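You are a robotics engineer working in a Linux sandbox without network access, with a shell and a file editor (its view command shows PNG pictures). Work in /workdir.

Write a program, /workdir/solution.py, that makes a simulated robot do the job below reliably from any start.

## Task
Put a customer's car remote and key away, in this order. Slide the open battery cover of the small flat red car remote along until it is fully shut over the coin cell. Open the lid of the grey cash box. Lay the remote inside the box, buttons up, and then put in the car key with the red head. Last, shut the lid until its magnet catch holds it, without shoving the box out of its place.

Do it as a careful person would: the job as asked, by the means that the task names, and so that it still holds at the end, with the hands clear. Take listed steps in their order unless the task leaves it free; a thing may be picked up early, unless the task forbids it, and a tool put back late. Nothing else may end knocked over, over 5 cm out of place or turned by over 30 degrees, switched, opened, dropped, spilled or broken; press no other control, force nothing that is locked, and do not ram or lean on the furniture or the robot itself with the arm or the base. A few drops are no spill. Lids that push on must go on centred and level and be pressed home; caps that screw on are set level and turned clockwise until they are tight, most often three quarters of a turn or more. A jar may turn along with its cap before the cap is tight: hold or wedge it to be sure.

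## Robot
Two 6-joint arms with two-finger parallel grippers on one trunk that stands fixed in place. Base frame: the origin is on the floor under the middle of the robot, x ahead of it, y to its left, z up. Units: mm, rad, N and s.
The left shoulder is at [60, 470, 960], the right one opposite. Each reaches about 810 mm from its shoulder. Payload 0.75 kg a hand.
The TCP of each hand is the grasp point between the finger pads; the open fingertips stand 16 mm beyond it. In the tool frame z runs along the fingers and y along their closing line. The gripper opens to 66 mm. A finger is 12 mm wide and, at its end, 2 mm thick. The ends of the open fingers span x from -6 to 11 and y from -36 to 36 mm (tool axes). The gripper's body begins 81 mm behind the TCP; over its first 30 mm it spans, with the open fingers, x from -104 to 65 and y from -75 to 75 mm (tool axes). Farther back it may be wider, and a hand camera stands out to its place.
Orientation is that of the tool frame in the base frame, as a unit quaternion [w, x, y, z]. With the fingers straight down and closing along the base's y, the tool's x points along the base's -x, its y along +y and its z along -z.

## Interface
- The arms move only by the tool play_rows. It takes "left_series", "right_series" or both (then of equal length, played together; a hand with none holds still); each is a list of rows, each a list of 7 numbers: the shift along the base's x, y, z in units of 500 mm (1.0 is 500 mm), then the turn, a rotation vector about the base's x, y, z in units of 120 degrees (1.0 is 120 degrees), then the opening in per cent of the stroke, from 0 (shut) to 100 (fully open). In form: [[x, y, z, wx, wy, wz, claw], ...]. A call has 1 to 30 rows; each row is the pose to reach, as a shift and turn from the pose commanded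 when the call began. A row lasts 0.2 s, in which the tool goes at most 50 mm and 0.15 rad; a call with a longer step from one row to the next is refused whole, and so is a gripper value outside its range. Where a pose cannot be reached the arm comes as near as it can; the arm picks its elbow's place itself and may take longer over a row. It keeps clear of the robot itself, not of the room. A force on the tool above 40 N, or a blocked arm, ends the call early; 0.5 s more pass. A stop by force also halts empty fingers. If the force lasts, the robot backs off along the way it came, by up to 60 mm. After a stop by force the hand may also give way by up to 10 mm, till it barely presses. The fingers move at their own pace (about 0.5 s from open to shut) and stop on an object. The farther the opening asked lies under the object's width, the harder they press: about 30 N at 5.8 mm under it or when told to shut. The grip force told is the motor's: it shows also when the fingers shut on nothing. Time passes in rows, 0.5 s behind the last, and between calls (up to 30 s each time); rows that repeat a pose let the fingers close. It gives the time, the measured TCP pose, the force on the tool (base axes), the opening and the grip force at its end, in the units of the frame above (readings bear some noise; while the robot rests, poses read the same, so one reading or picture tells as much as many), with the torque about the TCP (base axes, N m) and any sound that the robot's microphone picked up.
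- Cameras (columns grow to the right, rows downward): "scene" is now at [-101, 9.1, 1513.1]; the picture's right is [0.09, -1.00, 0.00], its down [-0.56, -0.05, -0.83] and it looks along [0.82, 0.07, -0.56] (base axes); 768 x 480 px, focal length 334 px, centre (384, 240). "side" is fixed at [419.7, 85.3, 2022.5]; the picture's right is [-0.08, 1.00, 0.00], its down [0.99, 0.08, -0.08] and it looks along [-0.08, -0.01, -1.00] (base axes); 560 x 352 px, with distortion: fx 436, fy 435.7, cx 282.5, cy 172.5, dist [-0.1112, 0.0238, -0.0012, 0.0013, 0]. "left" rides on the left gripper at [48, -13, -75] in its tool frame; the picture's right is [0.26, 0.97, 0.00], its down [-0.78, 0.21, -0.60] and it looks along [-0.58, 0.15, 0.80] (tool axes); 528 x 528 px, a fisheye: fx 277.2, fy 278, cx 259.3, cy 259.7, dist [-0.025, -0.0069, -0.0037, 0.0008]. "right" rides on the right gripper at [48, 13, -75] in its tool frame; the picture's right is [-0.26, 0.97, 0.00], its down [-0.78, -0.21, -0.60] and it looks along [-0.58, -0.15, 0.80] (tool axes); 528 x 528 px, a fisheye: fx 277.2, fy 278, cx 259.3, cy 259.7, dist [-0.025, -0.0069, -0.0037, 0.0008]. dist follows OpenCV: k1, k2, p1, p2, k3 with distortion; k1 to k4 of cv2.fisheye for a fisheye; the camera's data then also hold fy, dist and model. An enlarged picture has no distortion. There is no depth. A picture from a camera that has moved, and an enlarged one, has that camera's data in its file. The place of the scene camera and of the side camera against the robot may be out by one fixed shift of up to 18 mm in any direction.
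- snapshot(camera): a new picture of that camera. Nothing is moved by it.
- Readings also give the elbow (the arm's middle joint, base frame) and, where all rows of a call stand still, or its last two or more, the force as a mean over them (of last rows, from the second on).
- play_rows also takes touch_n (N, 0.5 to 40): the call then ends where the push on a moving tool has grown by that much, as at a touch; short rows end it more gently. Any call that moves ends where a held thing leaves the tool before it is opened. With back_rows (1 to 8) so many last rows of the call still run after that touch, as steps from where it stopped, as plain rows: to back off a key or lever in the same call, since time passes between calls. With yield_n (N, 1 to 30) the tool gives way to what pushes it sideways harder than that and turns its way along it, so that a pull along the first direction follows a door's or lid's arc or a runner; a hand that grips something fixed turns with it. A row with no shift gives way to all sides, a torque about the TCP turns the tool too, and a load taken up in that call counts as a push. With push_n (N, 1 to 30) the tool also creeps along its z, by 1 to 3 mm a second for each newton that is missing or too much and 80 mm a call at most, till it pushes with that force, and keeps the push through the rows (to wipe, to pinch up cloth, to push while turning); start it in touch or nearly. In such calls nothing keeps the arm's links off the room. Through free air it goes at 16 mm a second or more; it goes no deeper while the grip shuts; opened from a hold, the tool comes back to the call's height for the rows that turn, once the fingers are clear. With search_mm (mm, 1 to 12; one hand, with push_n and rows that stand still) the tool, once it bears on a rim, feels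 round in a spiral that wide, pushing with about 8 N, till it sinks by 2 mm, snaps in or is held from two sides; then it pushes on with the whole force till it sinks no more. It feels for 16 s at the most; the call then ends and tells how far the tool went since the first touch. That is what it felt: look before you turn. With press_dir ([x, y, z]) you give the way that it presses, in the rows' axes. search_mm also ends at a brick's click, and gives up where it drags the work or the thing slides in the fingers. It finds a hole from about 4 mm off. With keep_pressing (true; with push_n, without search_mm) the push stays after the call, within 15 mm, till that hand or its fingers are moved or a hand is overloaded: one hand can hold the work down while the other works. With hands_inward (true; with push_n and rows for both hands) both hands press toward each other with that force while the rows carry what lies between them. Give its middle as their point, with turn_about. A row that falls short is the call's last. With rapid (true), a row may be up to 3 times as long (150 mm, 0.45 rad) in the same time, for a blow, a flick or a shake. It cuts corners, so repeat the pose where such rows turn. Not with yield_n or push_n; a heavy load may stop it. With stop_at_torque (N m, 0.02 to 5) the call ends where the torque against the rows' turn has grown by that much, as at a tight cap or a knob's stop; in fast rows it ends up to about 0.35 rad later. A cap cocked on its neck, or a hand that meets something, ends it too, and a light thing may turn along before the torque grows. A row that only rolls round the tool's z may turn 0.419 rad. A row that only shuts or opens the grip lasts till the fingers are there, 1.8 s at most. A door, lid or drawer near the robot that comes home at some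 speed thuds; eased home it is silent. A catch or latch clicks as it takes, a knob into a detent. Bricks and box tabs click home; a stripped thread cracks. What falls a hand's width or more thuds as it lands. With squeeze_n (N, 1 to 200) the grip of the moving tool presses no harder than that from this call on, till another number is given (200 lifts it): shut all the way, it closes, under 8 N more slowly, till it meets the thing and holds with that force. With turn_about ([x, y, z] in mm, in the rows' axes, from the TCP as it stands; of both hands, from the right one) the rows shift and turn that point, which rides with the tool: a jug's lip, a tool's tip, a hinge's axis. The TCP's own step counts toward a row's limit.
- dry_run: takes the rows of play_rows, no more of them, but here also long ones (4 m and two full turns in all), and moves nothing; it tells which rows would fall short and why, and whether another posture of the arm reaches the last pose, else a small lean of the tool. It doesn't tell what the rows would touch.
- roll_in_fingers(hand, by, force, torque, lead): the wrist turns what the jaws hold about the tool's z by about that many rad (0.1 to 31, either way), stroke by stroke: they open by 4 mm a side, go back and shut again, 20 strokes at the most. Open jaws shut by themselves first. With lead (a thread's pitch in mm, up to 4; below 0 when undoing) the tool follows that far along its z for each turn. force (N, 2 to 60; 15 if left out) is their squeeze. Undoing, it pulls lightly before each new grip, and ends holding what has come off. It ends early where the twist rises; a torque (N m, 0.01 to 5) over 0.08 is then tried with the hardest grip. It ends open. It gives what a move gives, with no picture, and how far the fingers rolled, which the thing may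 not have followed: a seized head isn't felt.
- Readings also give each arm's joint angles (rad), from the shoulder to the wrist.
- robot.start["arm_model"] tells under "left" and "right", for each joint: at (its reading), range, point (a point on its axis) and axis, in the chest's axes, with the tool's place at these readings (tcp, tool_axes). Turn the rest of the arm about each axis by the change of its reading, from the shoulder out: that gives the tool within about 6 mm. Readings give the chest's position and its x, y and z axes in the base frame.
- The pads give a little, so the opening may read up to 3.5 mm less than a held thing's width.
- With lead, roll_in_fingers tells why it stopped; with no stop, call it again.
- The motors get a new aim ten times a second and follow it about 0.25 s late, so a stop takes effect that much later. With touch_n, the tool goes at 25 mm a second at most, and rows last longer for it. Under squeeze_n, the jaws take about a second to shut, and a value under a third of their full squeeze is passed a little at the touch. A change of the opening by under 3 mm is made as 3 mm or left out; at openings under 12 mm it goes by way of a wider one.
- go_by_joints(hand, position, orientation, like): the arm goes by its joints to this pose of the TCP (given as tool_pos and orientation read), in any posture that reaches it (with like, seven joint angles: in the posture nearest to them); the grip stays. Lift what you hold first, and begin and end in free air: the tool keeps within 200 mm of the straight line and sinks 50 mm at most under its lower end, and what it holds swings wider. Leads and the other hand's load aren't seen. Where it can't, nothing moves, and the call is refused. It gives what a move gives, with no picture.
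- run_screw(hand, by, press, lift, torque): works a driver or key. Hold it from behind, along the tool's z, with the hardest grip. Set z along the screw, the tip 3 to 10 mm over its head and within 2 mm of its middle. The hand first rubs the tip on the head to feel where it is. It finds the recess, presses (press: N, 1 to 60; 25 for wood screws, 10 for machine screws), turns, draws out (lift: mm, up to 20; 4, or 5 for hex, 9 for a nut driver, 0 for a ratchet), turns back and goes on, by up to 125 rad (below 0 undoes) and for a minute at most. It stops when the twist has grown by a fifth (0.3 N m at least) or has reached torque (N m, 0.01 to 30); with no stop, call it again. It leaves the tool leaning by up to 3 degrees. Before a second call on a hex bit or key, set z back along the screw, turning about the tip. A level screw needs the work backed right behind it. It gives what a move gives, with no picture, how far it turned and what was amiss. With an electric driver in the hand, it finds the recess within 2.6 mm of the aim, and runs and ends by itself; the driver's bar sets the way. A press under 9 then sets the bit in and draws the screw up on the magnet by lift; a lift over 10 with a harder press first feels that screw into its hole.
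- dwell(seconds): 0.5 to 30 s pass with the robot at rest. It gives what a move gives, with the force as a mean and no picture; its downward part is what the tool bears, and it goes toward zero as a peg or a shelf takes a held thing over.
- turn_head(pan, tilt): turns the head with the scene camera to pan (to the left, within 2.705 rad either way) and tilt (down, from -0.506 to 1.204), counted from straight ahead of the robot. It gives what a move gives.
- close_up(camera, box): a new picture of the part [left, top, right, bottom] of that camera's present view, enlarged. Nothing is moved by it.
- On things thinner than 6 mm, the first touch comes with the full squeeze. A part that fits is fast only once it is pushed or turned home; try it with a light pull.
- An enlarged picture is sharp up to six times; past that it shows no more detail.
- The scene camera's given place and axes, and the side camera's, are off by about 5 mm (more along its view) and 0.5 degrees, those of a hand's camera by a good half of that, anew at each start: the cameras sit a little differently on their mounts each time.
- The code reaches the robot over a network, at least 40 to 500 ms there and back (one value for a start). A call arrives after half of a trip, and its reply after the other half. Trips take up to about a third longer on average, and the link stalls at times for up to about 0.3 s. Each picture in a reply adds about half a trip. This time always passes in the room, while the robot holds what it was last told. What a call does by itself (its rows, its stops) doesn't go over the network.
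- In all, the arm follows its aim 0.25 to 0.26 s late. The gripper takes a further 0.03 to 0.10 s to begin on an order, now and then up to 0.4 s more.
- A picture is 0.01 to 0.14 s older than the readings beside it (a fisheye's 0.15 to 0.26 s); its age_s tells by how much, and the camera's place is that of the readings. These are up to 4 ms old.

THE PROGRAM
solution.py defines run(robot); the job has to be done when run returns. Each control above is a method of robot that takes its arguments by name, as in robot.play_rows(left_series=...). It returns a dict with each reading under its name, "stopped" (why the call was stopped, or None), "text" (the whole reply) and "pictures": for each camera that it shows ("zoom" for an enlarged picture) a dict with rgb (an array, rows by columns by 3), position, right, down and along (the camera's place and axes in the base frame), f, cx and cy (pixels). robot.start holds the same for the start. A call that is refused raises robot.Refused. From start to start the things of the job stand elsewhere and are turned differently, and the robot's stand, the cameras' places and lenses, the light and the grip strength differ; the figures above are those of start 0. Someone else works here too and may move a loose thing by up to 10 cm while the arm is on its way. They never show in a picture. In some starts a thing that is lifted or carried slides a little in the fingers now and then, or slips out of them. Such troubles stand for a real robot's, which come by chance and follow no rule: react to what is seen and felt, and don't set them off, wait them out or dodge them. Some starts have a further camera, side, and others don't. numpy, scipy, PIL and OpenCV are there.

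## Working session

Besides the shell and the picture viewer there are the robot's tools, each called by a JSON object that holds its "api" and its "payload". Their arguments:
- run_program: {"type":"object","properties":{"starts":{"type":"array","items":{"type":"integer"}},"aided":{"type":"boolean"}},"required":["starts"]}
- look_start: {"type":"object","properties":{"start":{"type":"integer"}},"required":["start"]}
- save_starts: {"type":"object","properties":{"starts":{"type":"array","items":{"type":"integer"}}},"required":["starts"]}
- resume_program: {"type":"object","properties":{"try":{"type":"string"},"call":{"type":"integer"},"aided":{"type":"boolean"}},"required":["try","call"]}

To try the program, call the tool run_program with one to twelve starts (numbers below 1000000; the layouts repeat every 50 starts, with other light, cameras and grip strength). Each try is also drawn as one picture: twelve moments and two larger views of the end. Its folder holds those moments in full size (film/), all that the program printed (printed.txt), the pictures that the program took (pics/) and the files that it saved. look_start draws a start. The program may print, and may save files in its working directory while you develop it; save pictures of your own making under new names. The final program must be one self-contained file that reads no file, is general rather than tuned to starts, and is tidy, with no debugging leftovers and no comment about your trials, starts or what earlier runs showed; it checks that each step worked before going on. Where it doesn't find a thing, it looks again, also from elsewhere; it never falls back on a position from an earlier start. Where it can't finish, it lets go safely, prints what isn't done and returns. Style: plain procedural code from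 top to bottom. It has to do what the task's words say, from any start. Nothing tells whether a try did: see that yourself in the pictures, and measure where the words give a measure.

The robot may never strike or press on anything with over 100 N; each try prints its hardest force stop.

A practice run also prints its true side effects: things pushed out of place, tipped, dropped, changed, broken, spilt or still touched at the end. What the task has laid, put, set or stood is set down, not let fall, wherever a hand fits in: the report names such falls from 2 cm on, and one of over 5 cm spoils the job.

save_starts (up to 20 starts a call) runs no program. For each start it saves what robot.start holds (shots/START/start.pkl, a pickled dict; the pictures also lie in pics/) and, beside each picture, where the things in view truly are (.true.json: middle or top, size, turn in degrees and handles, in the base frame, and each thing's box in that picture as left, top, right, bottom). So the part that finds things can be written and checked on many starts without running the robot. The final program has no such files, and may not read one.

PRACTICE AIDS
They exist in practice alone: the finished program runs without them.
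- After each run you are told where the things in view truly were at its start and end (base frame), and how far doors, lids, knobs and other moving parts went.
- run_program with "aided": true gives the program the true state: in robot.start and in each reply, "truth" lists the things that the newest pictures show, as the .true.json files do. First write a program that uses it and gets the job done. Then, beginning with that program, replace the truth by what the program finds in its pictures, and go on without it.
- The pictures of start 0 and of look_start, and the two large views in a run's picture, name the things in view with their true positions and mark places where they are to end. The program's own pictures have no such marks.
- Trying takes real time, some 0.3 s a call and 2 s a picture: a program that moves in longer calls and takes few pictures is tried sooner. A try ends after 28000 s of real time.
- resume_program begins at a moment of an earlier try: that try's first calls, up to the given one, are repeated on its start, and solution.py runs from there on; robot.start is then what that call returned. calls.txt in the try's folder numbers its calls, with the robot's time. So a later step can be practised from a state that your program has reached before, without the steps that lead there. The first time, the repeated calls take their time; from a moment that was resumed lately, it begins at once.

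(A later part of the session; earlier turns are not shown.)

```bash
cd /workdir; cat src/e_3lid.py src/e_4stow.py src/e_5job.py; cat dev/harness.py; cat mkdev.sh; cat dev/x1.py; cat dev/vs.py
```

```text
# ---------------------------------------------------------------- the lid

def under_tab(tab, back, z, angle=0.0):
    """The pose with the lower fingertip at the wall under the tab, or so far back from there."""
    away = -tab.axes[..., 2] * (1, 1, 0) - 0.4 * EY
    return on_lid(vec(0, -BOX_Y + 2, z), angle) + tab.offset + back * away, tab.axes, 60


def plan_tab(hand):
    """The best ways to put a fingertip under the lid's tab, each with its joint angles and its cost."""
    x, yaw, pitch, roll, flip = combinations((-23, 23), np.arange(-70, 71, 10) * DEG, vec(12, 20, 28) * DEG, (0, -0.35), (1, -1))
    axes = about(2, yaw) @ about(0, -pitch) @ about(1, roll * np.sin(yaw)) @ tool_axes(EY, flip[:, None] * UP)
    offset = x[:, None] * EX + 30 * flip[:, None] * axes[..., 1] - np.clip(40 * axes[:, 1:2, 0], -5, 5) * axes[..., 0]
    tabs = SimpleNamespace(axes=axes, offset=offset)
    tips = [under_tab(tabs, *at)[0] for at in ((32, 100), (20, 44), (2, 44), (2, TAB_Z, AJAR))]
    q = joints_at(hand, "box", np.stack(tips, 1), axes[:, None])
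    cost = path_cost(hand, q[:, :3], 60, blocks(), touching=96) + strain(q[:, 3]) / 2
    cost = varied(cost + 0.1 * (roll == 0) + yaw ** 4 + 8 * (pitch - 12 * DEG) + 100 * ((np.abs(yaw) > 45 * DEG) & (x * yaw < 0)))
    return [SimpleNamespace(x=x[i], axes=axes[i], offset=offset[i], q=q[i], cost=cost[i]) for i in np.argsort(cost)[:8]]


def plan_hold(hand, tab):
    """The best way to hold the box down by the ledge of its rim while the other hand lifts the tab."""
    spots = [(side * x, -BOX_Y, 0, -1) for side in (1, -1) for x in (60, 80, 100)]
    spots += [(side * BOX_X, y, side, 0) for side in (1, -1) for y in (-60, -35)]
    spot, lean = combinations(range(len(spots)), np.arange(-50, 51, 10) * DEG)
    x, y, out_x, out_y = vec(*spots)[spot.astype(int)].T
    point, out = np.column_stack([x, y, 0 * x]), np.column_stack([out_x, out_y, 0 * x])
    slant = (12 * DEG + 0.07 * np.abs(lean))[:, None]
    along = -np.cos(slant) * (np.cos(lean)[:, None] * UP + np.sin(lean)[:, None] * np.cross(UP, out)) - np.sin(slant) * out
    axes = tool_axes(along, np.cross(out, along))
    point = point - 5 * axes[..., 0]
    q = joints_at(hand, "box", np.stack([point + 135 * UP, point + 10 * out + 68 * UP, point + 50 * UP], 1), axes[:, None])
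    cost = path_cost(hand, q, 6, blocks(), touching=96)
    for other in tab.q[[0, 1, 3]]:
        cost += crowding(clearance(hand, q[:, 2], 6, [], other)) / 2
    lift = np.arange(4.0, 20)[:, None]
    load = BOX_WEIGHT + HOLD_FORCE - lift
    upright = (np.abs(HOLD_FORCE * x - lift * tab.x) < 117 * load) & (HOLD_FORCE * y + 88 * lift < 76 * load)
    cost = varied(cost + 0.3 * np.sum(~upright, 0) + 1.5 * lean ** 2)
    best = np.argmin(cost)
    return SimpleNamespace(point=point[best], out=out[best], axes=axes[best], cost=cost[best])


def astride(way, angle, width, depth=CAGE_DEPTH, below=0.0):
    """The pose with the fingers astride the lid's side edge, the lower one so far below its skirt."""
    side, flip, radius, yaw_shut, pitch_shut, yaw_open, pitch_open = way
    share = angle / LID_STOP
    yaw, pitch = yaw_shut + (yaw_open - yaw_shut) * share, pitch_shut + (pitch_open - pitch_shut) * share
    along = np.stack([-side * np.cos(yaw) * np.cos(pitch), np.sin(yaw) * np.cos(pitch), -np.sin(pitch)], -1)
    axes = tool_axes(along, np.multiply.outer(flip, UP))
    edge = np.stack([side * BOX_X, HINGE[1] - radius, HINGE[2] - below + 0 * side], -1)
    tip = edge + along * depth / np.abs(along[..., :1]) + np.asarray(flip * width / 2)[..., None] * axes[..., 1]
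    return on_lid(tip, angle), about(0, -angle) @ axes, width


def plan_swing(hand, tab=None):
    """The best way to take the lid's side edge between the fingers through its whole swing, and its cost."""
    ways = combinations((1, -1), (1, -1), (110, 140), vec(-30, 0, 30) * DEG, vec(5, 25) * DEG, vec(-30, 0, 30) * DEG, vec(-20, 0, 20) * DEG)
    poses = [astride(ways, AJAR, STROKE, -25), astride(ways, 6 * DEG, STROKE, 5)]
    poses += [astride(ways, angle * DEG, STROKE) for angle in (20, 40, 60, 80, 105)] + [astride(ways, LID_STOP, STROKE, -45)]
    q = joints_at(hand, "box", np.stack([pose[0] for pose in poses], 1), np.stack([pose[1] for pose in poses], 1))
    cost = path_cost(hand, q, STROKE, blocks(without=("box",))) + np.sum(ways[3:] ** 2, 0) + 0.01 * (140 - ways[2])
    if tab:
        cost += crowding(clearance(hand, q[:, :3], STROKE, [], tab.q[3]).min(-1))
    cost = varied(cost)
    return ways[:, np.argmin(cost)], cost.min()


def plan_opening():
    """Which hand holds the box and then swings the lid, and the ways of all three."""
    best = None
    for hand in HANDS:
        for tab in plan_tab(OTHER[hand]):
            if best is None or tab.cost < best[0]:
                hold, (swing, cost) = plan_hold(hand, tab), plan_swing(hand, tab)
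                if best is None or tab.cost + hold.cost + cost < best[0]:
                    best = (tab.cost + hold.cost + cost, hand, hold, tab, swing)
    return best


def best_place_to_open():
    """Where the box is, or if the hands can't get at its lid there, a place a little nearer."""
    place, axes = S.things["box"]
    shifts, costs = [vec(0, 0, 0)], [plan_opening()[0]]
    if costs[0] > 1.5 * DETOUR:
        for far, way in itertools.product((20, 35), vec(-45, 0, 45) * DEG):
            moved = place - far * about(2, way)[:, 0]
            S.things["box"] = (moved, axes)
            free = norm(moved - S.box_place) < 42 and all(room_for(name, *present_pose(name))[0] > 4 for name in BLOCK)
            shifts.append(moved - place)
            costs.append(plan_opening()[0] + 0.12 * far + 2 if free else np.inf)
        S.things["box"] = (place, axes)
    return place + shifts[np.argmin(costs)]


def hold_box(hand, hold):
    """Slides a fingertip down the lid's wall onto the ledge of the rim and presses there."""
    def pose(out, z):
        return hold.point + out * hold.out + z * UP, hold.axes, 6

    if not arrive(hand, "box", *pose(0, 135)):
        return False
    for deeper in (0, 2, 4):
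        move(hand, [pose(12, 95), pose(10, 72)] if not deeper else [pose(10, 72)], 12)
        sight(hand, "box")
        move(hand, [pose(-1 - deeper, 66)], 3, -1 * hold.out)
        move(hand, [pose(-3 - deeper, 46)], 2, -2 * hold.out)
        stay(hand, 6, 4, -4 * hold.out - HOLD_FORCE * UP)
        if in_frame(hand)[0][2] > 41:
            return True
        shift(hand, 14 * hold.out + 10 * UP, 5)
    return False


def break_catch(hand, tab):
    """Lifts the tab with a fingertip, harder and harder, till the magnet lets go, and holds the lid ajar."""
    def height():
        return (in_frame(hand)[0] - tab.offset)[2]

    if not arrive(hand, "box", *under_tab(tab, 32, 100)):
        return False
    move(hand, [under_tab(tab, 22, 46)], 12)
    sight(hand, "box")
    move(hand, [under_tab(tab, 12, 44), under_tab(tab, 0, 44)], 4, 2 * EY)
    move(hand, [under_tab(tab, 0, 60)], 4, EY + 2 * UP)
    shut = max(height(), TAB_Z)
    for angle in np.arange(4, 36, 2) * DEG:
        if not move(hand, [under_tab(tab, 0, TAB_Z + 170 * max(angle - AJAR, 0), min(angle, AJAR))], 200, EY + 2 * UP):
            return False
        if height() > shut + 12:
            return move(hand, [under_tab(tab, 0, TAB_Z, AJAR)], 5, EY + 3 * UP)
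    return False


def lid_angle(hand, picture):
    return S.lid_angle(hand, picture)


def open_lid():
    """One hand holds the box down and the other frees the lid; then the first swings it open."""
    survey(("box", "remote", "key"))
    if S.lid:
        return True
    for _ in range(2):
        for name in ("remote", "key"):
            put_within_reach(name, stowing_cost(name))
        place = best_place_to_open()
        if norm(place - S.things["box"][0]) < 1:
            break
        slide_box(place)
    _, hand, hold, tab, way = plan_opening()
    lifter = OTHER[hand]
    if not hold_box(hand, hold) or not break_catch(lifter, tab):
        return False
    stay(hand, 6, 3)
    shift(hand, 25 * hold.out + 30 * UP, 8)
    S.lid = AJAR
    tip, axes, _ = astride(way, AJAR, STROKE, -45)
    if not arrive(hand, "box", tip + 50 * UP, axes, STROKE, AJAR):
        return False
    move(hand, [astride(way, AJAR, STROKE, -22, 7)], 12)
    angle = lid_angle(hand, sight(hand, "box", 0, AJAR))
    if angle < 9 * DEG:
        return False
    move(hand, [astride(way, angle, STROKE, -10, 7), astride(way, angle, STROKE, below=7)], 5, NO_FORCE)
    move(hand, [astride(way, angle + 5 * DEG, STROKE)], 4, 3 * UP)
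    shift(lifter, -50 * tab.axes[:, 2], 10)
    angles = np.linspace(angle + 5 * DEG, 100 * DEG, 12)
    move(hand, [astride(way, a, np.interp(a, (30 * DEG, 60 * DEG), (STROKE, 46))) for a in angles], 8, NO_FORCE)
    move(hand, [astride(way, LID_STOP, STROKE, below=18)], 5, NO_FORCE)
    move(hand, [astride(way, LID_STOP, STROKE, -45, 18)], 10, NO_FORCE)
    S.lid = LID_STOP
    shift(lifter, 60 * UP, 20)
    survey(("box",))
    return S.lid > 0


def shut_lid():
    """Swings the lid down with its side edge between the fingers and eases it onto its catch."""
    survey(("box",))
    if not S.lid:
        return True
    (way, _), hand = min(((plan_swing(hand), hand) for hand in HANDS), key=lambda plan: plan[0][1])
    if not arrive(hand, "box", *astride(way, LID_STOP, STROKE, -45, 18), LID_STOP):
        return False
    move(hand, [astride(way, LID_STOP, STROKE, -15, 18), astride(way, LID_STOP, STROKE, below=18)], 8)
    angles = np.linspace(98 * DEG, AJAR, 12)
    move(hand, [astride(way, a, np.interp(a, (30 * DEG, 60 * DEG), (STROKE, 46))) for a in angles], 8, NO_FORCE)
    sight(hand, "box", 0, AJAR)
    move(hand, [astride(way, 10 * DEG, STROKE, 24), astride(way, 5 * DEG, STROKE, 4), astride(way, 4 * DEG, STROKE, -25)], 3, 2 * UP)
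    S.lid = 0.0
    shift(hand, 50 * UP, 15)
    survey(("box",))
    return not S.lid


# ---------------------------------------------------------------- into the box

def poses_in_box(name):
    """Poses of a thing on the box's floor, and the cost of each hand, pose and grip for setting it down."""
    x, y, yaw = combinations(np.arange(-80, 81, 20), np.arange(-40, 41, 20), np.arange(0, 360, 20) * DEG)
    place, axes = S.things["box"]
    places, turns = place + np.column_stack([x, y, FLOOR + 0 * x]) @ axes.T, axes @ about(2, yaw)
    room = room_for(name, places, turns)
    places, turns, room = places[room > 10], turns[room > 10], room[room > 10]
    cost = way_costs(name, grips(name), places, turns, LID_STOP) + 0.1 * np.maximum(25 - room, 0)[:, None]
    if name == "remote":
        key_places, key_turns, key_cost = poses_in_box("key")
        key_cost = key_cost.min((0, 2))
        points = np.concatenate([footprint("key", key_places, key_turns),
                                 key_places[:, None] + apply(key_turns[:, None], vec((0, 30, 5), (0, -30, 5)))], 1)
        middle, half = BLOCK[name]
        for i, (p, a) in enumerate(zip(places, turns)):
            apart = gap_to(points, [(p + a @ middle, a, half)]).min(1) > 14
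            cost[:, i] += np.min(key_cost + 200 * ~apart) - key_cost.min()
    return places, turns, cost


def stowing_cost(name):
    """A function that gives, for any poses of a thing, the cost of bringing it into the open box."""
    setting_down = poses_in_box(name)[2].min(1, keepdims=True)
    return lambda *poses: (way_costs(name, grips(name), *poses, LID_STOP) + setting_down).min((0, 2))


def stow(name):
    survey(("box", name))
    put_within_reach(name, stowing_cost(name))
    places, turns, cost = poses_in_box(name)
    return carry(name, cheapest(grips(name), cost + way_costs(name, grips(name), *present_pose(name), LID_STOP), places, turns))


# ---------------------------------------------------------------- the job

def set_up(robot):
    S.robot, S.reply, S.things, S.lid, S.heard, S.attempt = robot, robot.start, {}, 0.0, "", 0
    S.head_shift = np.zeros(3)
    S.chance = np.random.default_rng(0)
    S.tip = {hand: np.zeros(3) for hand in HANDS}
    S.command = {hand: (*read_pose(hand), read_width(hand)) for hand in HANDS}
    S.tip = {hand: find_fingertips(hand) for hand in HANDS}
    S.force = {hand: NO_FORCE for hand in HANDS}
    S.load = {hand: NO_LOAD for hand in HANDS}
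    S.tilt = {hand: np.eye(3) for hand in HANDS}
    S.frame = {hand: (np.zeros(3), np.eye(3)) for hand in HANDS}
    S.lag = {hand: (np.column_stack([(0, 10, 12, 0, 0, 0), (4, 19, 10, 5, 7, 4)]) / 1000,
                    np.tile(np.diag([6e-3, 4e-3]) ** 2, (6, 1, 1))) for hand in HANDS}
    S.reply = robot.turn_head(pan=0.1, tilt=0.8)


def let_go():
    """Opens the fingers and draws the hands back from whatever they are at."""
    for hand in HANDS:
        S.load[hand] = NO_LOAD
        if read_tip(hand)[2] < BENCH + 230:
            stay(hand, max(S.command[hand][2], min(read_width(hand) + 14, STROKE)), 3)
            along = in_frame(hand)[1][:, 2]
            shift(hand, -50 * along if along[2] > -0.6 else 70 * UP - 10 * along, 10)


def leave_box_in_place():
    """Slides the shut box back if it has shifted."""
    if norm(S.things["box"][0] - S.box_place) > 14:
        slide_box(S.box_place)
    return norm(S.things["box"][0] - S.box_place) <= 14


STEPS = (("shutting the battery cover", shut_cover), ("opening the box", open_lid),
         ("laying the remote in the box", lambda: stow("remote")), ("putting the key in the box", lambda: stow("key")),
         ("shutting the box", shut_lid), ("leaving the box in its place", leave_box_in_place))


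def run(robot):
    set_up(robot)
    for number, (_, step) in enumerate(STEPS):
        try:
            if number == 0:
                align_head_camera()
            for S.attempt in range(5):
                if step():
                    break
                let_go()
            else:
                raise Stuck("five attempts failed")
        except (Stuck, robot.Refused) as trouble:
            print(f"Not done: {', '.join(what for what, _ in STEPS[number:])} ({trouble}).")
            break
    for hand in HANDS:
        go_home(hand)


# ================================================================ dev harness
import pickle, traceback
np.set_printoptions(suppress=True, precision=1, linewidth=200)
DEV = SimpleNamespace(log=[], pics=[], T={}, short=[], peak=0)
def note(*a, short=False):
    t = f"{S.reply.get('clock', 0):5.0f} " + " ".join(str(x) for x in a); DEV.log.append(t)
    if short: DEV.short.append(t.strip())
class Spy:
    def __init__(self, robot): self.r, self.start, self.Refused = robot, robot.start, robot.Refused; self.take(robot.start)
    def take(self, r):
        for t in r.get('truth', []): DEV.T.setdefault(t['name'], {}).update(t)
    def __getattr__(self, name):
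        def call(**kw):
            r = getattr(self.r, name)(**kw); self.take(r)
            if r.get('stopped'): note('STOP', r['stopped'][:90], short=True)
            if r.get('heard'): note('HEARD', r['heard'], short=True)
            return r
        return call
def true_state():
    T = DEV.T
    if 'cash box lid' not in T: return ''
    g = lambda n, k: T.get(n, {}).get(k)
    return f"lid {g('cash box lid','now')} piv {g('cash box lid','pivot')} cov {g('red car remote battery cover','now')} rem {g('red car remote','centre')} key {g('car key','centre')}"
def keep(tag, picture, hand=None, **more):
    DEV.pics.append((tag, {k: v for k, v in picture.items() if k not in ('red', 'is_red', 'light', 'warm', 'clear')},
                     dict({k: v for k, v in S.reply.items() if k != 'pictures'}, T=pickle.loads(pickle.dumps(DEV.T)), tip=S.tip, hand=hand, lid=S.lid,
                          frame=S.frame.get(hand), tilt=S.tilt.get(hand), things=dict(S.things), **more)))
def wrapped(name, after):
    f = globals()[name]
    def g(*a, **k):
        r = f(*a, **k); after(r, *a, **k); return r
    g.__name__ = name; globals()[name] = g
def hand_txt(h): return f"{h[0]} at {in_frame(h)[0]} w{read_width(h):.1f} g{S.reply[h+'_grip_force']:.0f} F{np.round(vec(*S.reply[h+'_contact_force'])@S.frame[h][1]).astype(int)}"
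wrapped('move', lambda r, h, goals, *a, **k: note(' move', hand_txt(h), 'e', in_frame(h)[0] - goals[-1][0]))
wrapped('stay', lambda r, h, *a, **k: note(' stay', hand_txt(h)))
wrapped('travel', lambda r, h, goal, w: note(' travel', h[0], 'e', read_tip(h) - pose_at(h, goal)[0], 'q', np.round(goal, 2).tolist()))
wrapped('fit', lambda r, *a, **k: setattr(DEV, 'q', r[2]))
wrapped('snapshot', lambda r, cam: setattr(DEV, 'pic', r))
def after_sight(r, h, name, within=0, lid=0.0):
    keep(f"{len(DEV.pics)}_{name}", DEV.pic, h, name=name, seen_lid=lid)
    note(f'sight#{len(DEV.pics)-1}', name, 'ok' if r is not None else 'NONE', f'q{DEV.q:.2f}', 'd', S.frame[h][0] - S.things.get(name, S.frame[h])[0], 'tilt', rotvec_of(S.tilt[h]) / DEG, 'tip', in_frame(h)[0], short=r is None)
wrapped('sight', after_sight)
def after_survey(r, names):
    keep(f"{len(DEV.pics)}_scene", S.view)
    note(f'survey#{len(DEV.pics)-1}', {n[0]: [*np.round(S.things[n][0][:2]).astype(int).tolist(), round(yaw_of(S.things[n][1]) / DEG)] for n in names}, 'lid', round(S.lid / DEG), '|', true_state())
wrapped('survey', after_survey)
def peek(tag):
    keep(f"{len(DEV.pics)}_{tag}", S.robot.snapshot(camera='scene')['pictures']['scene']); return true_state()
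for n in ('drag', 'carry'): wrapped(n, lambda r, name, plan, n=n: note(n, name, plan.hand[0], f'c{plan.cost:.0f}', r, short=True))
for n in ('hold_box', 'break_catch'): wrapped(n, lambda r, h, p, n=n: note(n, h[0], r, peek(n).split(' cov')[0], short=True))
wrapped('plan_opening', lambda r: note('plan', round(r[0], 1), r[1], 'hold', r[2].point, r[2].axes[:, 2] * 10, 'tab', r[3].x, r[3].axes[:, 2] * 10, 'way', r[4][:3], r[4][3:] / DEG))
def true_cover(h, picture):
    keep(f"{len(DEV.pics)}_cover", enlarged(picture, h, S.frame[h][0] + 13 * UP, 55), h); g = DEV.T['red car remote battery cover']['now']
    note('cover', g, short=True); return g
def true_lid(h, picture):
    peek('ajar'); g = DEV.T['cash box lid']['now']; note('ajar', g, short=True); return g * DEG
S.cover_gap, S.lid_angle = true_cover, true_lid
def timed(what, step):
    def g():
        r = step(); note('==', what, r, short=True); return r
    return what, g
STEPS = [timed(*s) for i, s in enumerate(STEPS) if i in ONLY]
real_run = run
def run(robot):
    try: real_run(Spy(robot))
    except Exception: DEV.short.append(traceback.format_exc()[-600:])
    open('log.txt', 'w').write("\n".join(DEV.log) + "\n"); pickle.dump(DEV.pics, open('log.pkl', 'wb'))
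    print("; ".join(DEV.short))
#!/bin/sh
cat src/[a-e]_*.py > solution.py; echo "ONLY = ($1,)" >> solution.py; cat dev/harness.py >> solution.py; python3 -m py_compile solution.py

def trial(hand, x, y, lean, mode):
    survey(("box",)); p0 = vec(*DEV.T['cash box lid']['centre'])
    out = vec(np.sign(x), 0, 0) if abs(x) > 120 else vec(0, -1, 0)
    best = None
    for l in (lean * DEG, -lean * DEG):
        slant = (mode.get('slant', 12) * DEG + 0.07 * abs(l))
        along = -np.cos(slant) * (np.cos(l) * UP + np.sin(l) * np.cross(UP, out)) - np.sin(slant) * out
        axes = tool_axes(along, np.cross(out, along)); point = vec(x, y, 0) - 5 * axes[:, 0]
        c = strain(joints_at(hand, 'box', point + 100 * UP, axes))
        if best is None or c < best[0]: best = c, point, axes
    c, point, axes = best; w = mode.get('w', 6)
    def pose(o, z): return point + o * out + z * UP, axes, w
    if c > 20 or not arrive(hand, "box", *pose(0, 135)): note('skip', c, short=True); return
    move(hand, [pose(12, 95), pose(10, 72)], 12); sight(hand, "box")
    move(hand, [pose(-1, 68)], 3, -1 * out)
    move(hand, [pose(-4, 47)], 2, -2 * out); a = in_frame(hand)[0]
    f = mode['f']
    move(hand, [(a - mode['d'] * out, axes, w)], mode['d'] / 5, -f * out - HOLD_FORCE * UP); b = in_frame(hand)[0]
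    peek('held'); p1 = vec(*DEV.T['cash box lid']['centre'])
    note(hand[0], x, lean, mode, f"z{a[2]:.0f}", (b - a).round().astype(int), 'creep', round(norm(p1 - p0)), short=True)
    stay(hand, w, 3); shift(hand, 20 * out + 25 * UP, 8); shift(hand, 50 * UP, 20)
    survey(("box",))
    if norm(S.things["box"][0] - S.box_place) > 14: slide_box(S.box_place); note('back', (S.things["box"][0] - S.box_place)[:2], short=True)
def x1():
    for mode in (dict(f=5, d=3), dict(f=8, d=3, w=0), dict(f=8, d=3, slant=9)):
        for t in TRIALS: trial(*t, mode)
    return True
TRIALS = [('left', -60, -84, 20), ('right', 125, -50, 10), ('left', -90, -84, 40), ('left', -125, -50, 0)]
STEPS = [('x', x1)]
exec(open('/workdir/dev/off.py').read())
def runlog(run): return pickle.load(open(glob.glob(f'/workdir/runs/{run}*/log.pkl')[0],'rb'))
def restore(entry):
    tag,p,r=entry; fake(r); S.tip=r['tip']; S.things=r['things']; S.lid=r['lid']; return prepared(p,r['hand'] or 'scene'),r
def true_box(r):
    l=r['T']['cash box lid']; ex=-vec(*l['axis']); ex=unit(ex*(1,1,0)); ey=np.cross(UP,ex); H=vec(*l['pivot'])
    return vec(*(H-86.5*ey)[:2],BENCH),np.column_stack([ex,ey,UP]),l['now']*DEG
if __name__=='__main__':
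    ims=[]
    for a in sys.argv[2:]:
        run,ks=a.split(':'); L=runlog(run)
        for k in ks.split(','):
            p,r=restore(L[int(k)]); h=r['hand']
            if h and 'name' in r:
                tip=read_tip(h); pl,ax=r['frame']; t=r['tilt']; im=show(p,r['name'],tip+t@(pl-tip),t@ax,r['seen_lid'])
            else: im=p['rgb'].copy()
            cv2.putText(im,L[int(k)][0],(5,25),0,0.9,(255,255,0),2); ims.append(im)
    mont(ims,min(len(ims),4),int(sys.argv[1]))
```

```bash
cd /workdir; ls runs; ls runs/028*; cat runs/028*/log.txt | cut -c1-220 | head -150
```

```text
002_start1
005_start2
005_start6
006_start6
007_start6
008_start6
009_start4
009_start6
010_start4
011_start6
012_start10
013_start10
014_start22
014_start26
014_start4
015_start6
016_start6
017_start6
018_start6
019_start4
020_start6
021_start6
022_start6
023_start6
024_start6
025_start6
026_start1
026_start6
027_start4
027_start9
028_start9
calls.txt
film
film.png
log.pkl
log.txt
pics
printed.txt
solution.py
    1 survey#0 {'b': [504, 20, -90]} lid 0 | lid -0.0 piv [606.0, 30.0, 934.0] cov 24.0 rem [334.0, -114.0, 886.0] key [479.0, 245.0, 883.0]
    6  travel l e [ 0.4 -2.8 -1.4] q [-0.79, 0.44, 1.01, -0.0, 1.19, 0.0]
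    6 sight#1 box ok q0.40 d [ 8.8 -2.9  0.7] tilt [ 2.5 -4.2  0. ] tip [-66.1 -85.1 197.9]
   10  travel l e [-3.5  0.4  6.3] q [0.0, -0.14, 1.39, 0.0, 1.89, 0.0]
   14  travel r e [ 0.5  3.2 -1.3] q [0.83, 0.45, 1.01, 0.0, 1.18, -0.0]
   14 sight#2 box ok q0.76 d [19.4  3.6 -9.2] tilt [-2.5 -0.9  0. ] tip [  97.7 -107.   207.9]
   18  travel r e [-5.3 -0.4  7.7] q [0.0, -0.14, 1.39, 0.0, 1.89, 0.0]
   18 survey#3 {'b': [518, 21, -90]} lid 0 | lid -0.0 piv [606.0, 30.0, 934.0] cov 24.0 rem [334.0, -114.0, 886.0] key [479.0, 245.0, 883.0]
   28  travel l e [-0.5 -1.1 -8.8] q [-0.79, 0.51, 1.12, -0.08, 1.11, 2.33]
   28 sight#4 box ok q0.88 d [-3.9 -3.4 -1.5] tilt [ 1. -4.  0.] tip [-53.9 -90.7 126.6]
   30  move l at [ -62.8 -101.6   64.3] w5.2 g0 F[3 3 6] e [-3.2 -2.7 -6.7]
   30 sight#5 box ok q0.74 d [-5.8 -6.6 -1.7] tilt [ 0.8 -4.2  0. ] tip [ -65.3 -100.5   64.5]
   32  move l at [-60.1 -86.9  64.5] w5.2 g0 F[-11 -16  -2] e [-0.4  1.  -2.4]
   35  move l at [-56.8 -81.7  53.6] w4.8 g0 F[ 4  2 15] e [2.8 3.2 7.7]
   37  move l at [-72.4 -82.1  12. ] w5.2 g0 F[-11 -16  -2] e [-15.6  -3.4 -41.6]
   37 l -60 20 {'f': 5, 'd': 3} z54 [-16   0 -42] creep 7
   38  stay l at [-74.  -82.8   4.7] w5.2 g0 F[ 2  3 -3]
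   40  move l at [ -75.2 -102.8   25.6] w5.2 g0 F[11 16 -3] e [-1.1  0.  -4.1]
   42  move l at [ -75.5 -103.1   71.8] w5.2 g0 F[ 0 -1 -9] e [-0.4 -0.3 -3.8]
   51  travel l e [ 2.8  2.8 -2. ] q [0.0, -0.14, 1.39, 0.0, 1.89, 0.0]
   51 survey#7 {'b': [527, 19, -92]} lid 0 | lid -0.0 piv [615.0, 25.0, 935.0] cov 24.0 rem [334.0, -114.0, 886.0] key [479.0, 245.0, 883.0]
   51 survey#8 {'b': [527, 19, -92]} lid 0 | lid -0.0 piv [615.0, 25.0, 935.0] cov 24.0 rem [334.0, -114.0, 886.0] key [479.0, 245.0, 883.0]
   58  travel r e [ -0.2   2.1 -10.4] q [0.7, 0.65, 0.86, 0.05, 1.35, 2.28]
   58 sight#9 box ok q0.89 d [ 9.3  4.1 -1.1] tilt [-2.2  1.4  0. ] tip [132.7 -58.2 124.6]
   60  move r at [145.7 -48.2  62.5] w6.3 g0 F[-3  4  7] e [ 5.8  1.6 -8.5]
   60 sight#10 box ok q0.91 d [ 7.9  6.3 -0.7] tilt [-1.9  1.2  0. ] tip [147.6 -47.3  62.1]
   62  move r at [127.8 -49.6  65.9] w6.3 g0 F[ 15 -15  -2] e [-1.1  0.2 -1. ]
   65  move r at [125.9 -47.7  47.8] w6.3 g0 F[-2  5  9] e [-0.   2.2  1.8]
   67  move r at [124.1 -56.3  11.6] w6.3 g0 F[ 4 -2  3] e [  1.2  -8.6 -36.2]
   67 r 125 10 {'f': 5, 'd': 3} z48 [ -2  -9 -36] creep 6
   69  stay r at [126.7 -57.    4.6] w6.3 g0 F[ 8 -9 -6]
   71  move r at [150.3 -57.1  24.1] w6.3 g0 F[-15  16  -3] e [ 3.6 -0.1 -5.5]
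   72  move r at [152.1 -56.5  68.8] w6.3 g0 F[ 0 -1 -9] e [ 1.7  0.6 -5.3]
   77  travel r e [-2.2 -0.2  3.2] q [0.0, -0.14, 1.39, 0.0, 1.89, 0.0]
   77 survey#12 {'b': [528, 27, -93]} lid 0 | lid -0.0 piv [616.0, 31.0, 935.0] cov 24.0 rem [334.0, -114.0, 886.0] key [479.0, 245.0, 883.0]
   77 survey#13 {'b': [527, 27, -93]} lid 0 | lid -0.0 piv [616.0, 31.0, 935.0] cov 24.0 rem [334.0, -114.0, 886.0] key [479.0, 245.0, 883.0]
   87  travel l e [-0.3 -0.1 -1.9] q [-0.57, 0.34, 1.47, -0.61, 0.81, 2.85]
   87 sight#14 box ok q0.82 d [-6.5  0.5 -3. ] tilt [ 1.9 -4.8  0. ] tip [-82.4 -89.2 135.1]
   89  move l at [ -89.2 -101.1   92.4] w5.9 g0 F[0 5 6] e [-0.  -2.2 21.4]
   89 sight#15 box ok q0.73 d [-7.8 -1.9 -1.2] tilt [ 2.6 -5.1  0. ] tip [ -91.3 -100.5   90.6]
   92  move l at [-89.3 -89.1  87.1] w5.9 g0 F[ -5 -15  -2] e [-0.1 -1.2 20.1]
   96  move l at [-90.2 -86.5  69.6] w5.9 g0 F[0 0 6] e [-1.  -1.7 23.6]
   98  move l at [-97.  -94.1  54.6] w5.9 g0 F[ -5 -15  -2] e [ -6.9 -10.6 -15. ]
   98 l -90 40 {'f': 5, 'd': 3} z70 [ -7  -8 -15] creep 0
  100  stay l at [ -95.  -100.8   67.4] w5.9 g0 F[ 0  0 -9]
  102  move l at [ -90.  -128.5  113.6] w5.9 g0 F[ 5 11 -3] e [ 5.  -7.7 21.2]
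  103  move l at [ -83.8 -133.9  187.9] w5.9 g0 F[ -1  -1 -10] e [ 6.2 -5.4 24.3]
  113  travel l e [-5.2 -7.9 26. ] q [0.0, -0.14, 1.39, 0.0, 1.89, 0.0]
  113 survey#17 {'b': [528, 27, -93]} lid 0 | lid -0.0 piv [616.0, 31.0, 935.0] cov 24.0 rem [334.0, -114.0, 886.0] key [479.0, 245.0, 883.0]
  113 survey#18 {'b': [527, 27, -93]} lid 0 | lid -0.0 piv [616.0, 31.0, 935.0] cov 24.0 rem [334.0, -114.0, 886.0] key [479.0, 245.0, 883.0]
  119  travel l e [ 2.8 -6.8 20.1] q [-0.55, 0.72, 0.72, -0.18, 1.59, -2.08]
  119 sight#19 box ok q0.86 d [-6.4  2.6 -1.5] tilt [ 0.9 -2.2  0. ] tip [-117.4  -49.8  155.6]
  122  move l at [-143.2  -45.7   86.6] w6.3 g0 F[-3 -7  0] e [-3.3  4.3 15.7]
  122 sight#20 box ok q1.00 d [-10.8   2.3  -1.4] tilt [ 0.6 -2.   0. ] tip [-143.2  -44.2   86.6]
  125  move l at [-127.8  -51.5   89.4] w6.3 g0 F[ -6 -14  -4] e [ 1.1 -1.5 22.5]
  130  move l at [-126.   -49.4   68. ] w6.3 g0 F[1 5 7] e [-0.1  0.6 22. ]
  132  move l at [-123.   -58.7   54.2] w6.3 g0 F[-11 -22  -4] e [ -0.   -9.3 -13.8]
  132 l -125 0 {'f': 5, 'd': 3} z68 [  3  -9 -14] creep 4
  134  stay l at [-123.7  -59.6   61.1] w6.3 g0 F[ -1  -2 -10]
  135  move l at [-146.   -57.9  104.8] w6.3 g0 F[ 1 -1 -8] e [-2.3  1.7 18.8]
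  137  move l at [-146.3  -56.1  175.2] w6.3 g0 F[ -9 -25 -14] e [-0.3  1.8 20.4]
  141  travel l e [-4.4 -1.5 23.6] q [0.0, -0.14, 1.39, 0.0, 1.89, 0.0]
  141 survey#22 {'b': [527, 22, -92]} lid 0 | lid -0.0 piv [615.0, 28.0, 935.0] cov 24.0 rem [334.0, -114.0, 886.0] key [479.0, 245.0, 883.0]
  141 survey#23 {'b': [527, 22, -92]} lid 0 | lid -0.0 piv [615.0, 28.0, 935.0] cov 24.0 rem [334.0, -114.0, 886.0] key [479.0, 245.0, 883.0]
  152  travel l e [-1.4 -2.9 11.5] q [-0.76, 0.53, 1.09, -0.11, 1.13, 2.41]
  152 sight#24 box ok q0.91 d [-3.9 -2.  -2.4] tilt [ 0.9 -4.1  0. ] tip [-51.2 -91.1 147.8]
  155  move l at [ -63.9 -100.8   86.1] w0.0 g26 F[2 2 6] e [-4.3 -2.  15.1]
  155 sight#25 box ok q0.74 d [-5.3 -5.3 -2. ] tilt [ 1.2 -3.5  0. ] tip [ -66.7 -100.2   85.7]
  157  move l at [-62.8 -85.8  82.2] w0.0 g25 F[-10 -15  -4] e [-3.2  2.1 15.3]
  162  move l at [-61.9 -79.4  82.2] w0.0 g26 F[ 0  0 20] e [-2.3  5.5 36.2]
  164  move l at [-70.4 -76.6  82.2] w0.0 g26 F[ -8 -19  11] e [-8.5 -0.2  0. ]
  164 l -60 20 {'f': 8, 'd': 3, 'w': 0} z82 [-8  3  0] creep 5
  166  stay l at [-72.9 -75.9  85.5] w0.0 g26 F[ 3  6 -4]
  167  move l at [-74.  -95.2 122.8] w0.0 g26 F[11 16  2] e [-1.1  0.7 12.3]
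  169  move l at [-74.7 -92.  189.3] w0.0 g26 F[ -4  -6 -10] e [-0.7  3.1 16.5]
  178  travel l e [ 0.8 -2.1 14.7] q [0.0, -0.14, 1.39, 0.0, 1.89, 0.0]
  178 survey#27 {'b': [532, 21, -93]} lid 0 | lid -0.0 piv [620.0, 26.0, 935.0] cov 24.0 rem [334.0, -114.0, 886.0] key [479.0, 245.0, 883.0]
  183  travel l e [-1.1 -3.4  0.3] q [-0.86, 0.56, 1.02, 0.25, 0.86, -1.95]
  183 sight#28 box ok q0.85 d [-4.8 -3.3  2.6] tilt [ 3.3 -5.   0. ] tip [ -9.4 -47.2 172.7]
  186  move l at [ -5.7 -41.9 109.8] w0.0 g23 F[3 4 6] e [-1.7 -7.  -0.2]
  186 sight#29 box ok q0.85 d [-7.8 -4.6  4.1] tilt [ 4.  -5.3  0. ] tip [ -7.7 -39.  108.3]
  188  move l at [ -2.5 -34.8  81.8] w0.0 g23 F[-15 -14  -2] e [-2.5 -6.8 -6.2]
  189  move l at [ -2.3 -34.1  81.2] w0.0 g23 F[ -8 -10  20] e [-2.3 -6.1  1.2]
  191  move l at [ -6.7 -57.6  81.5] w0.0 g22 F[11 19 21] e [-5.1 -9.4  0.3]
  193  stay l at [ -7.4 -63.1  81.7] w0.0 g22 F[3 2 4]
  195  move l at [-13.1 -79.4 132.9] w0.0 g23 F[ 0  2 -8] e [ 2.3 -2.4 -8.9]
  195 drag box l c1 True
  200  travel l e [ 2.9 -3.6  5.8] q [0.0, -0.14, 1.39, 0.0, 1.89, 0.0]
  200 survey#30 {'b': [504, 29, -93]} lid 0 | lid -0.0 piv [592.0, 33.0, 935.0] cov 24.0 rem [334.0, -114.0, 886.0] key [479.0, 245.0, 883.0]
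  200 back [-13.7   8. ]
  200 survey#31 {'b': [504, 29, -93]} lid 0 | lid -0.0 piv [592.0, 33.0, 935.0] cov 24.0 rem [334.0, -114.0, 886.0] key [479.0, 245.0, 883.0]
  205  travel r e [-0.9  0.9 -6.2] q [0.75, 0.6, 0.95, 0.03, 1.31, 2.36]
  205 sight#32 box ok q0.87 d [ 9.8  3.7 -1.3] tilt [-2.2  1.4  0. ] tip [133.6 -59.6 128.9]
  208  move r at [143.8 -46.3  69.9] w0.0 g24 F[-3  3  6] e [ 3.9  3.5 -1. ]
  208 sight#33 box ok q0.87 d [ 8.3  5.4 -0.9] tilt [-1.7  1.2  0. ] tip [145.3 -44.9  69.5]
  210  move r at [127.7 -50.1  67. ] w0.0 g24 F[ 15 -14  -3] e [-1.2 -0.3  0.1]
  213  move r at [126.6 -46.6  48.8] w0.0 g24 F[ 0  4 11] e [0.8 3.2 2.9]
  215  move r at [121.5 -47.7  48.6] w0.0 g24 F[ 21 -12  19] e [-2.1 -1.2 -0.2]
  215 r 125 10 {'f': 8, 'd': 3, 'w': 0} z49 [-5 -1  0] creep 8
  216  stay r at [121.1 -47.7  48.3] w0.0 g24 F[-4  4  2]
  218  move r at [143.2 -47.7  67.6] w0.0 g24 F[-15  14  -1] e [ 2.1 -0.  -5.7]
  220  move r at [145.5 -46.1 112.2] w0.0 g24 F[  1  -1 -10] e [ 2.4  1.6 -5.3]
  224  travel r e [-3.  -2.2  2.6] q [0.0, -0.14, 1.39, 0.0, 1.89, 0.0]
  224 survey#35 {'b': [505, 37, -94]} lid 0 | lid -0.0 piv [594.0, 39.0, 935.0] cov 24.0 rem [334.0, -114.0, 886.0] key [479.0, 245.0, 883.0]
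  229  travel l e [-3.9 -4.6 -0.3] q [-0.87, 0.45, 1.19, 0.25, 0.81, -1.95]
  229 sight#36 box ok q0.87 d [-2.7 -3.6  3.8] tilt [ 3.1 -4.4  0. ] tip [ -7.2 -51.9 170.9]
  232  move l at [ -7.9 -40.2 108.1] w0.0 g25 F[3 2 7] e [-3.9 -5.2 -1.9]
  232 sight#37 box ok q0.90 d [-8.9 -4.8  5.1] tilt [ 4.3 -5.5  0. ] tip [-11.  -34.  106.9]
  234  move l at [ -1.6 -31.1  84.6] w0.0 g25 F[-14 -12  -3] e [-1.6 -3.1 -3.4]
  235  move l at [ -1.4 -31.5  80.3] w0.0 g25 F[15 16 28] e [-1.4 -3.5  0.3]
  237  move l at [ 10.5 -22.3  80.2] w0.0 g25 F[-18 -15  16] e [-3.3 -4.3 -0.1]
  239  stay l at [  9.9 -23.4  81.2] w0.0 g26 F[7 9 3]
  241  move l at [  1.8 -37.7 130.9] w0.0 g26 F[ -1   0 -10] e [ -0.1  -0.4 -10.3]
  241 drag box l c1 True
  245  travel l e [ 2.4 -0.4  6.8] q [0.0, -0.14, 1.39, 0.0, 1.89, 0.0]
  245 survey#38 {'b': [512, 25, -93]} lid 0 | lid -0.0 piv [600.0, 29.0, 935.0] cov 24.0 rem [334.0, -114.0, 886.0] key [479.0, 245.0, 883.0]
  245 back [-5.7  4.5]
  245 survey#39 {'b': [512, 25, -93]} lid 0 | lid -0.0 piv [600.0, 29.0, 935.0] cov 24.0 rem [334.0, -114.0, 886.0] key [479.0, 245.0, 883.0]
  255  travel l e [-0.6  9.5 -5.5] q [-0.59, 0.31, 1.52, -0.61, 0.79, 2.84]
  255 sight#40 box ok q0.61 d [-6.3 -1.9  0.6] tilt [ 2.7 -4.7  0. ] tip [-93.8 -91.7 128. ]
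  257  move l at [-104.9 -101.6   65.5] w0.0 g25 F[2 3 7] e [-15.7  -2.7  -5.6]
  257 sight#41 box ok q0.70 d [-8.8 -2.9  0.1] tilt [ 2.4 -4.9  0. ] tip [-104.7 -100.9   65.9]
  259  move l at [-100.9  -88.3   61.2] w0.0 g25 F[ -4 -15   0] e [-11.8  -0.5  -5.8]
  262  move l at [-106.   -84.5   40. ] w0.0 g25 F[1 3 7] e [-16.9   0.3  -6. ]
  263  move l at [-129.9  -88.8   10.5] w0.0 g25 F[1 1 4] e [-23.9  -7.3 -29.5]
  263 l -90 40 {'f': 8, 'd': 3, 'w': 0} z40 [-24  -4 -30] creep 4
  265  stay l at [-139.8  -95.1    7.4] w0.0 g25 F[ 4  7 -7]
  267  move l at [-144.1 -122.    39. ] w0.0 g25 F[ 7 14 -3] e [-4.3 -6.9  6.6]
  268  move l at [-143.5 -123.4   95.8] w0.0 g25 F[ -1   1 -10] e [ 0.6 -1.4  6.7]
  278  travel l e [ 5.9 -6.  15.8] q [0.0, -0.14, 1.39, 0.0, 1.89, 0.0]
  278 survey#43 {'b': [516, 25, -95]} lid 0 | lid -0.0 piv [604.0, 27.0, 935.0] cov 24.0 rem [334.0, -114.0, 886.0] key [479.0, 245.0, 883.0]
  278 survey#44 {'b': [516, 25, -95]} lid 0 | lid -0.0 piv [604.0, 27.0, 935.0] cov 24.0 rem [334.0, -114.0, 886.0] key [479.0, 245.0, 883.0]
  283  travel l e [  3.3 -10.7   2.4] q [-0.56, 0.7, 0.77, -0.19, 1.58, -2.06]
  283 sight#45 box ok q0.84 d [-4.8  2.6 -0.7] tilt [ 0.9 -1.5  0. ] tip [-113.5  -50.4  137.1]
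  286  move l at [-141.9  -55.8   64.5] w0.0 g26 F[ 3 11  6] e [-2.  -5.8 -6.4]
  286 sight#46 box ok q1.00 d [-10.2   1.2  -0.4] tilt [ 0.7 -1.4  0. ] tip [-143.5  -52.5   64.3]
  288  move l at [-127.   -55.5   70.2] w0.0 g26 F[ -8 -18  -6] e [ 1.9 -5.5  3.2]
  291  move l at [-127.4  -55.7   48.1] w0.0 g26 F[ -6 -10   2] e [-1.5 -5.7  2.2]
  293  move l at [-117.3  -64.2   47.4] w0.0 g25 F[-8 -3 19] e [ 7.1 -8.4 -0.8]
  293 l -125 0 {'f': 8, 'd': 3, 'w': 0} z48 [10 -8 -1] creep 9
  295  stay l at [-118.7  -68.9   47.5] w0.0 g26 F[ 2  5 -4]
  296  move l at [-140.1  -71.7   78. ] w0.0 g26 F[ 3  6 -6] e [-1.4 -2.8  5.5]
  298  move l at [-141.1  -70.9  134.4] w0.0 g26 F[ -2  -4 -10] e [-1.   0.8  6.4]
  302  travel l e [-1.7 -5.1 14.9] q [0.0, -0.14, 1.39, 0.0, 1.89, 0.0]
  302 survey#48 {'b': [509, 16, -91]} lid 0 | lid -0.0 piv [598.0, 24.0, 935.0] cov 24.0 rem [334.0, -114.0, 886.0] key [479.0, 245.0, 883.0]
  302 survey#49 {'b': [509, 16, -91]} lid 0 | lid -0.0 piv [598.0, 24.0, 935.0] cov 24.0 rem [334.0, -114.0, 886.0] key [479.0, 245.0, 883.0]
  313  travel l e [-2.8 -3.9  7. ] q [-0.79, 0.52, 1.08, -0.13, 1.16, 2.37]
  313 sight#50 box ok q0.89 d [-3.5 -3.3 -1.5] tilt [ 1.  -3.9  0. ] tip [-51.1 -93.1 142.6]
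  315  move l at [ -65.9 -104.7   81.6] w5.9 g0 F[3 3 6] e [-6.2 -5.8 10.5]
  315 sight#51 box ok q0.74 d [-5.3 -6.  -1.4] tilt [ 0.9 -4.   0. ] tip [ -68.  -103.8   81.5]
```

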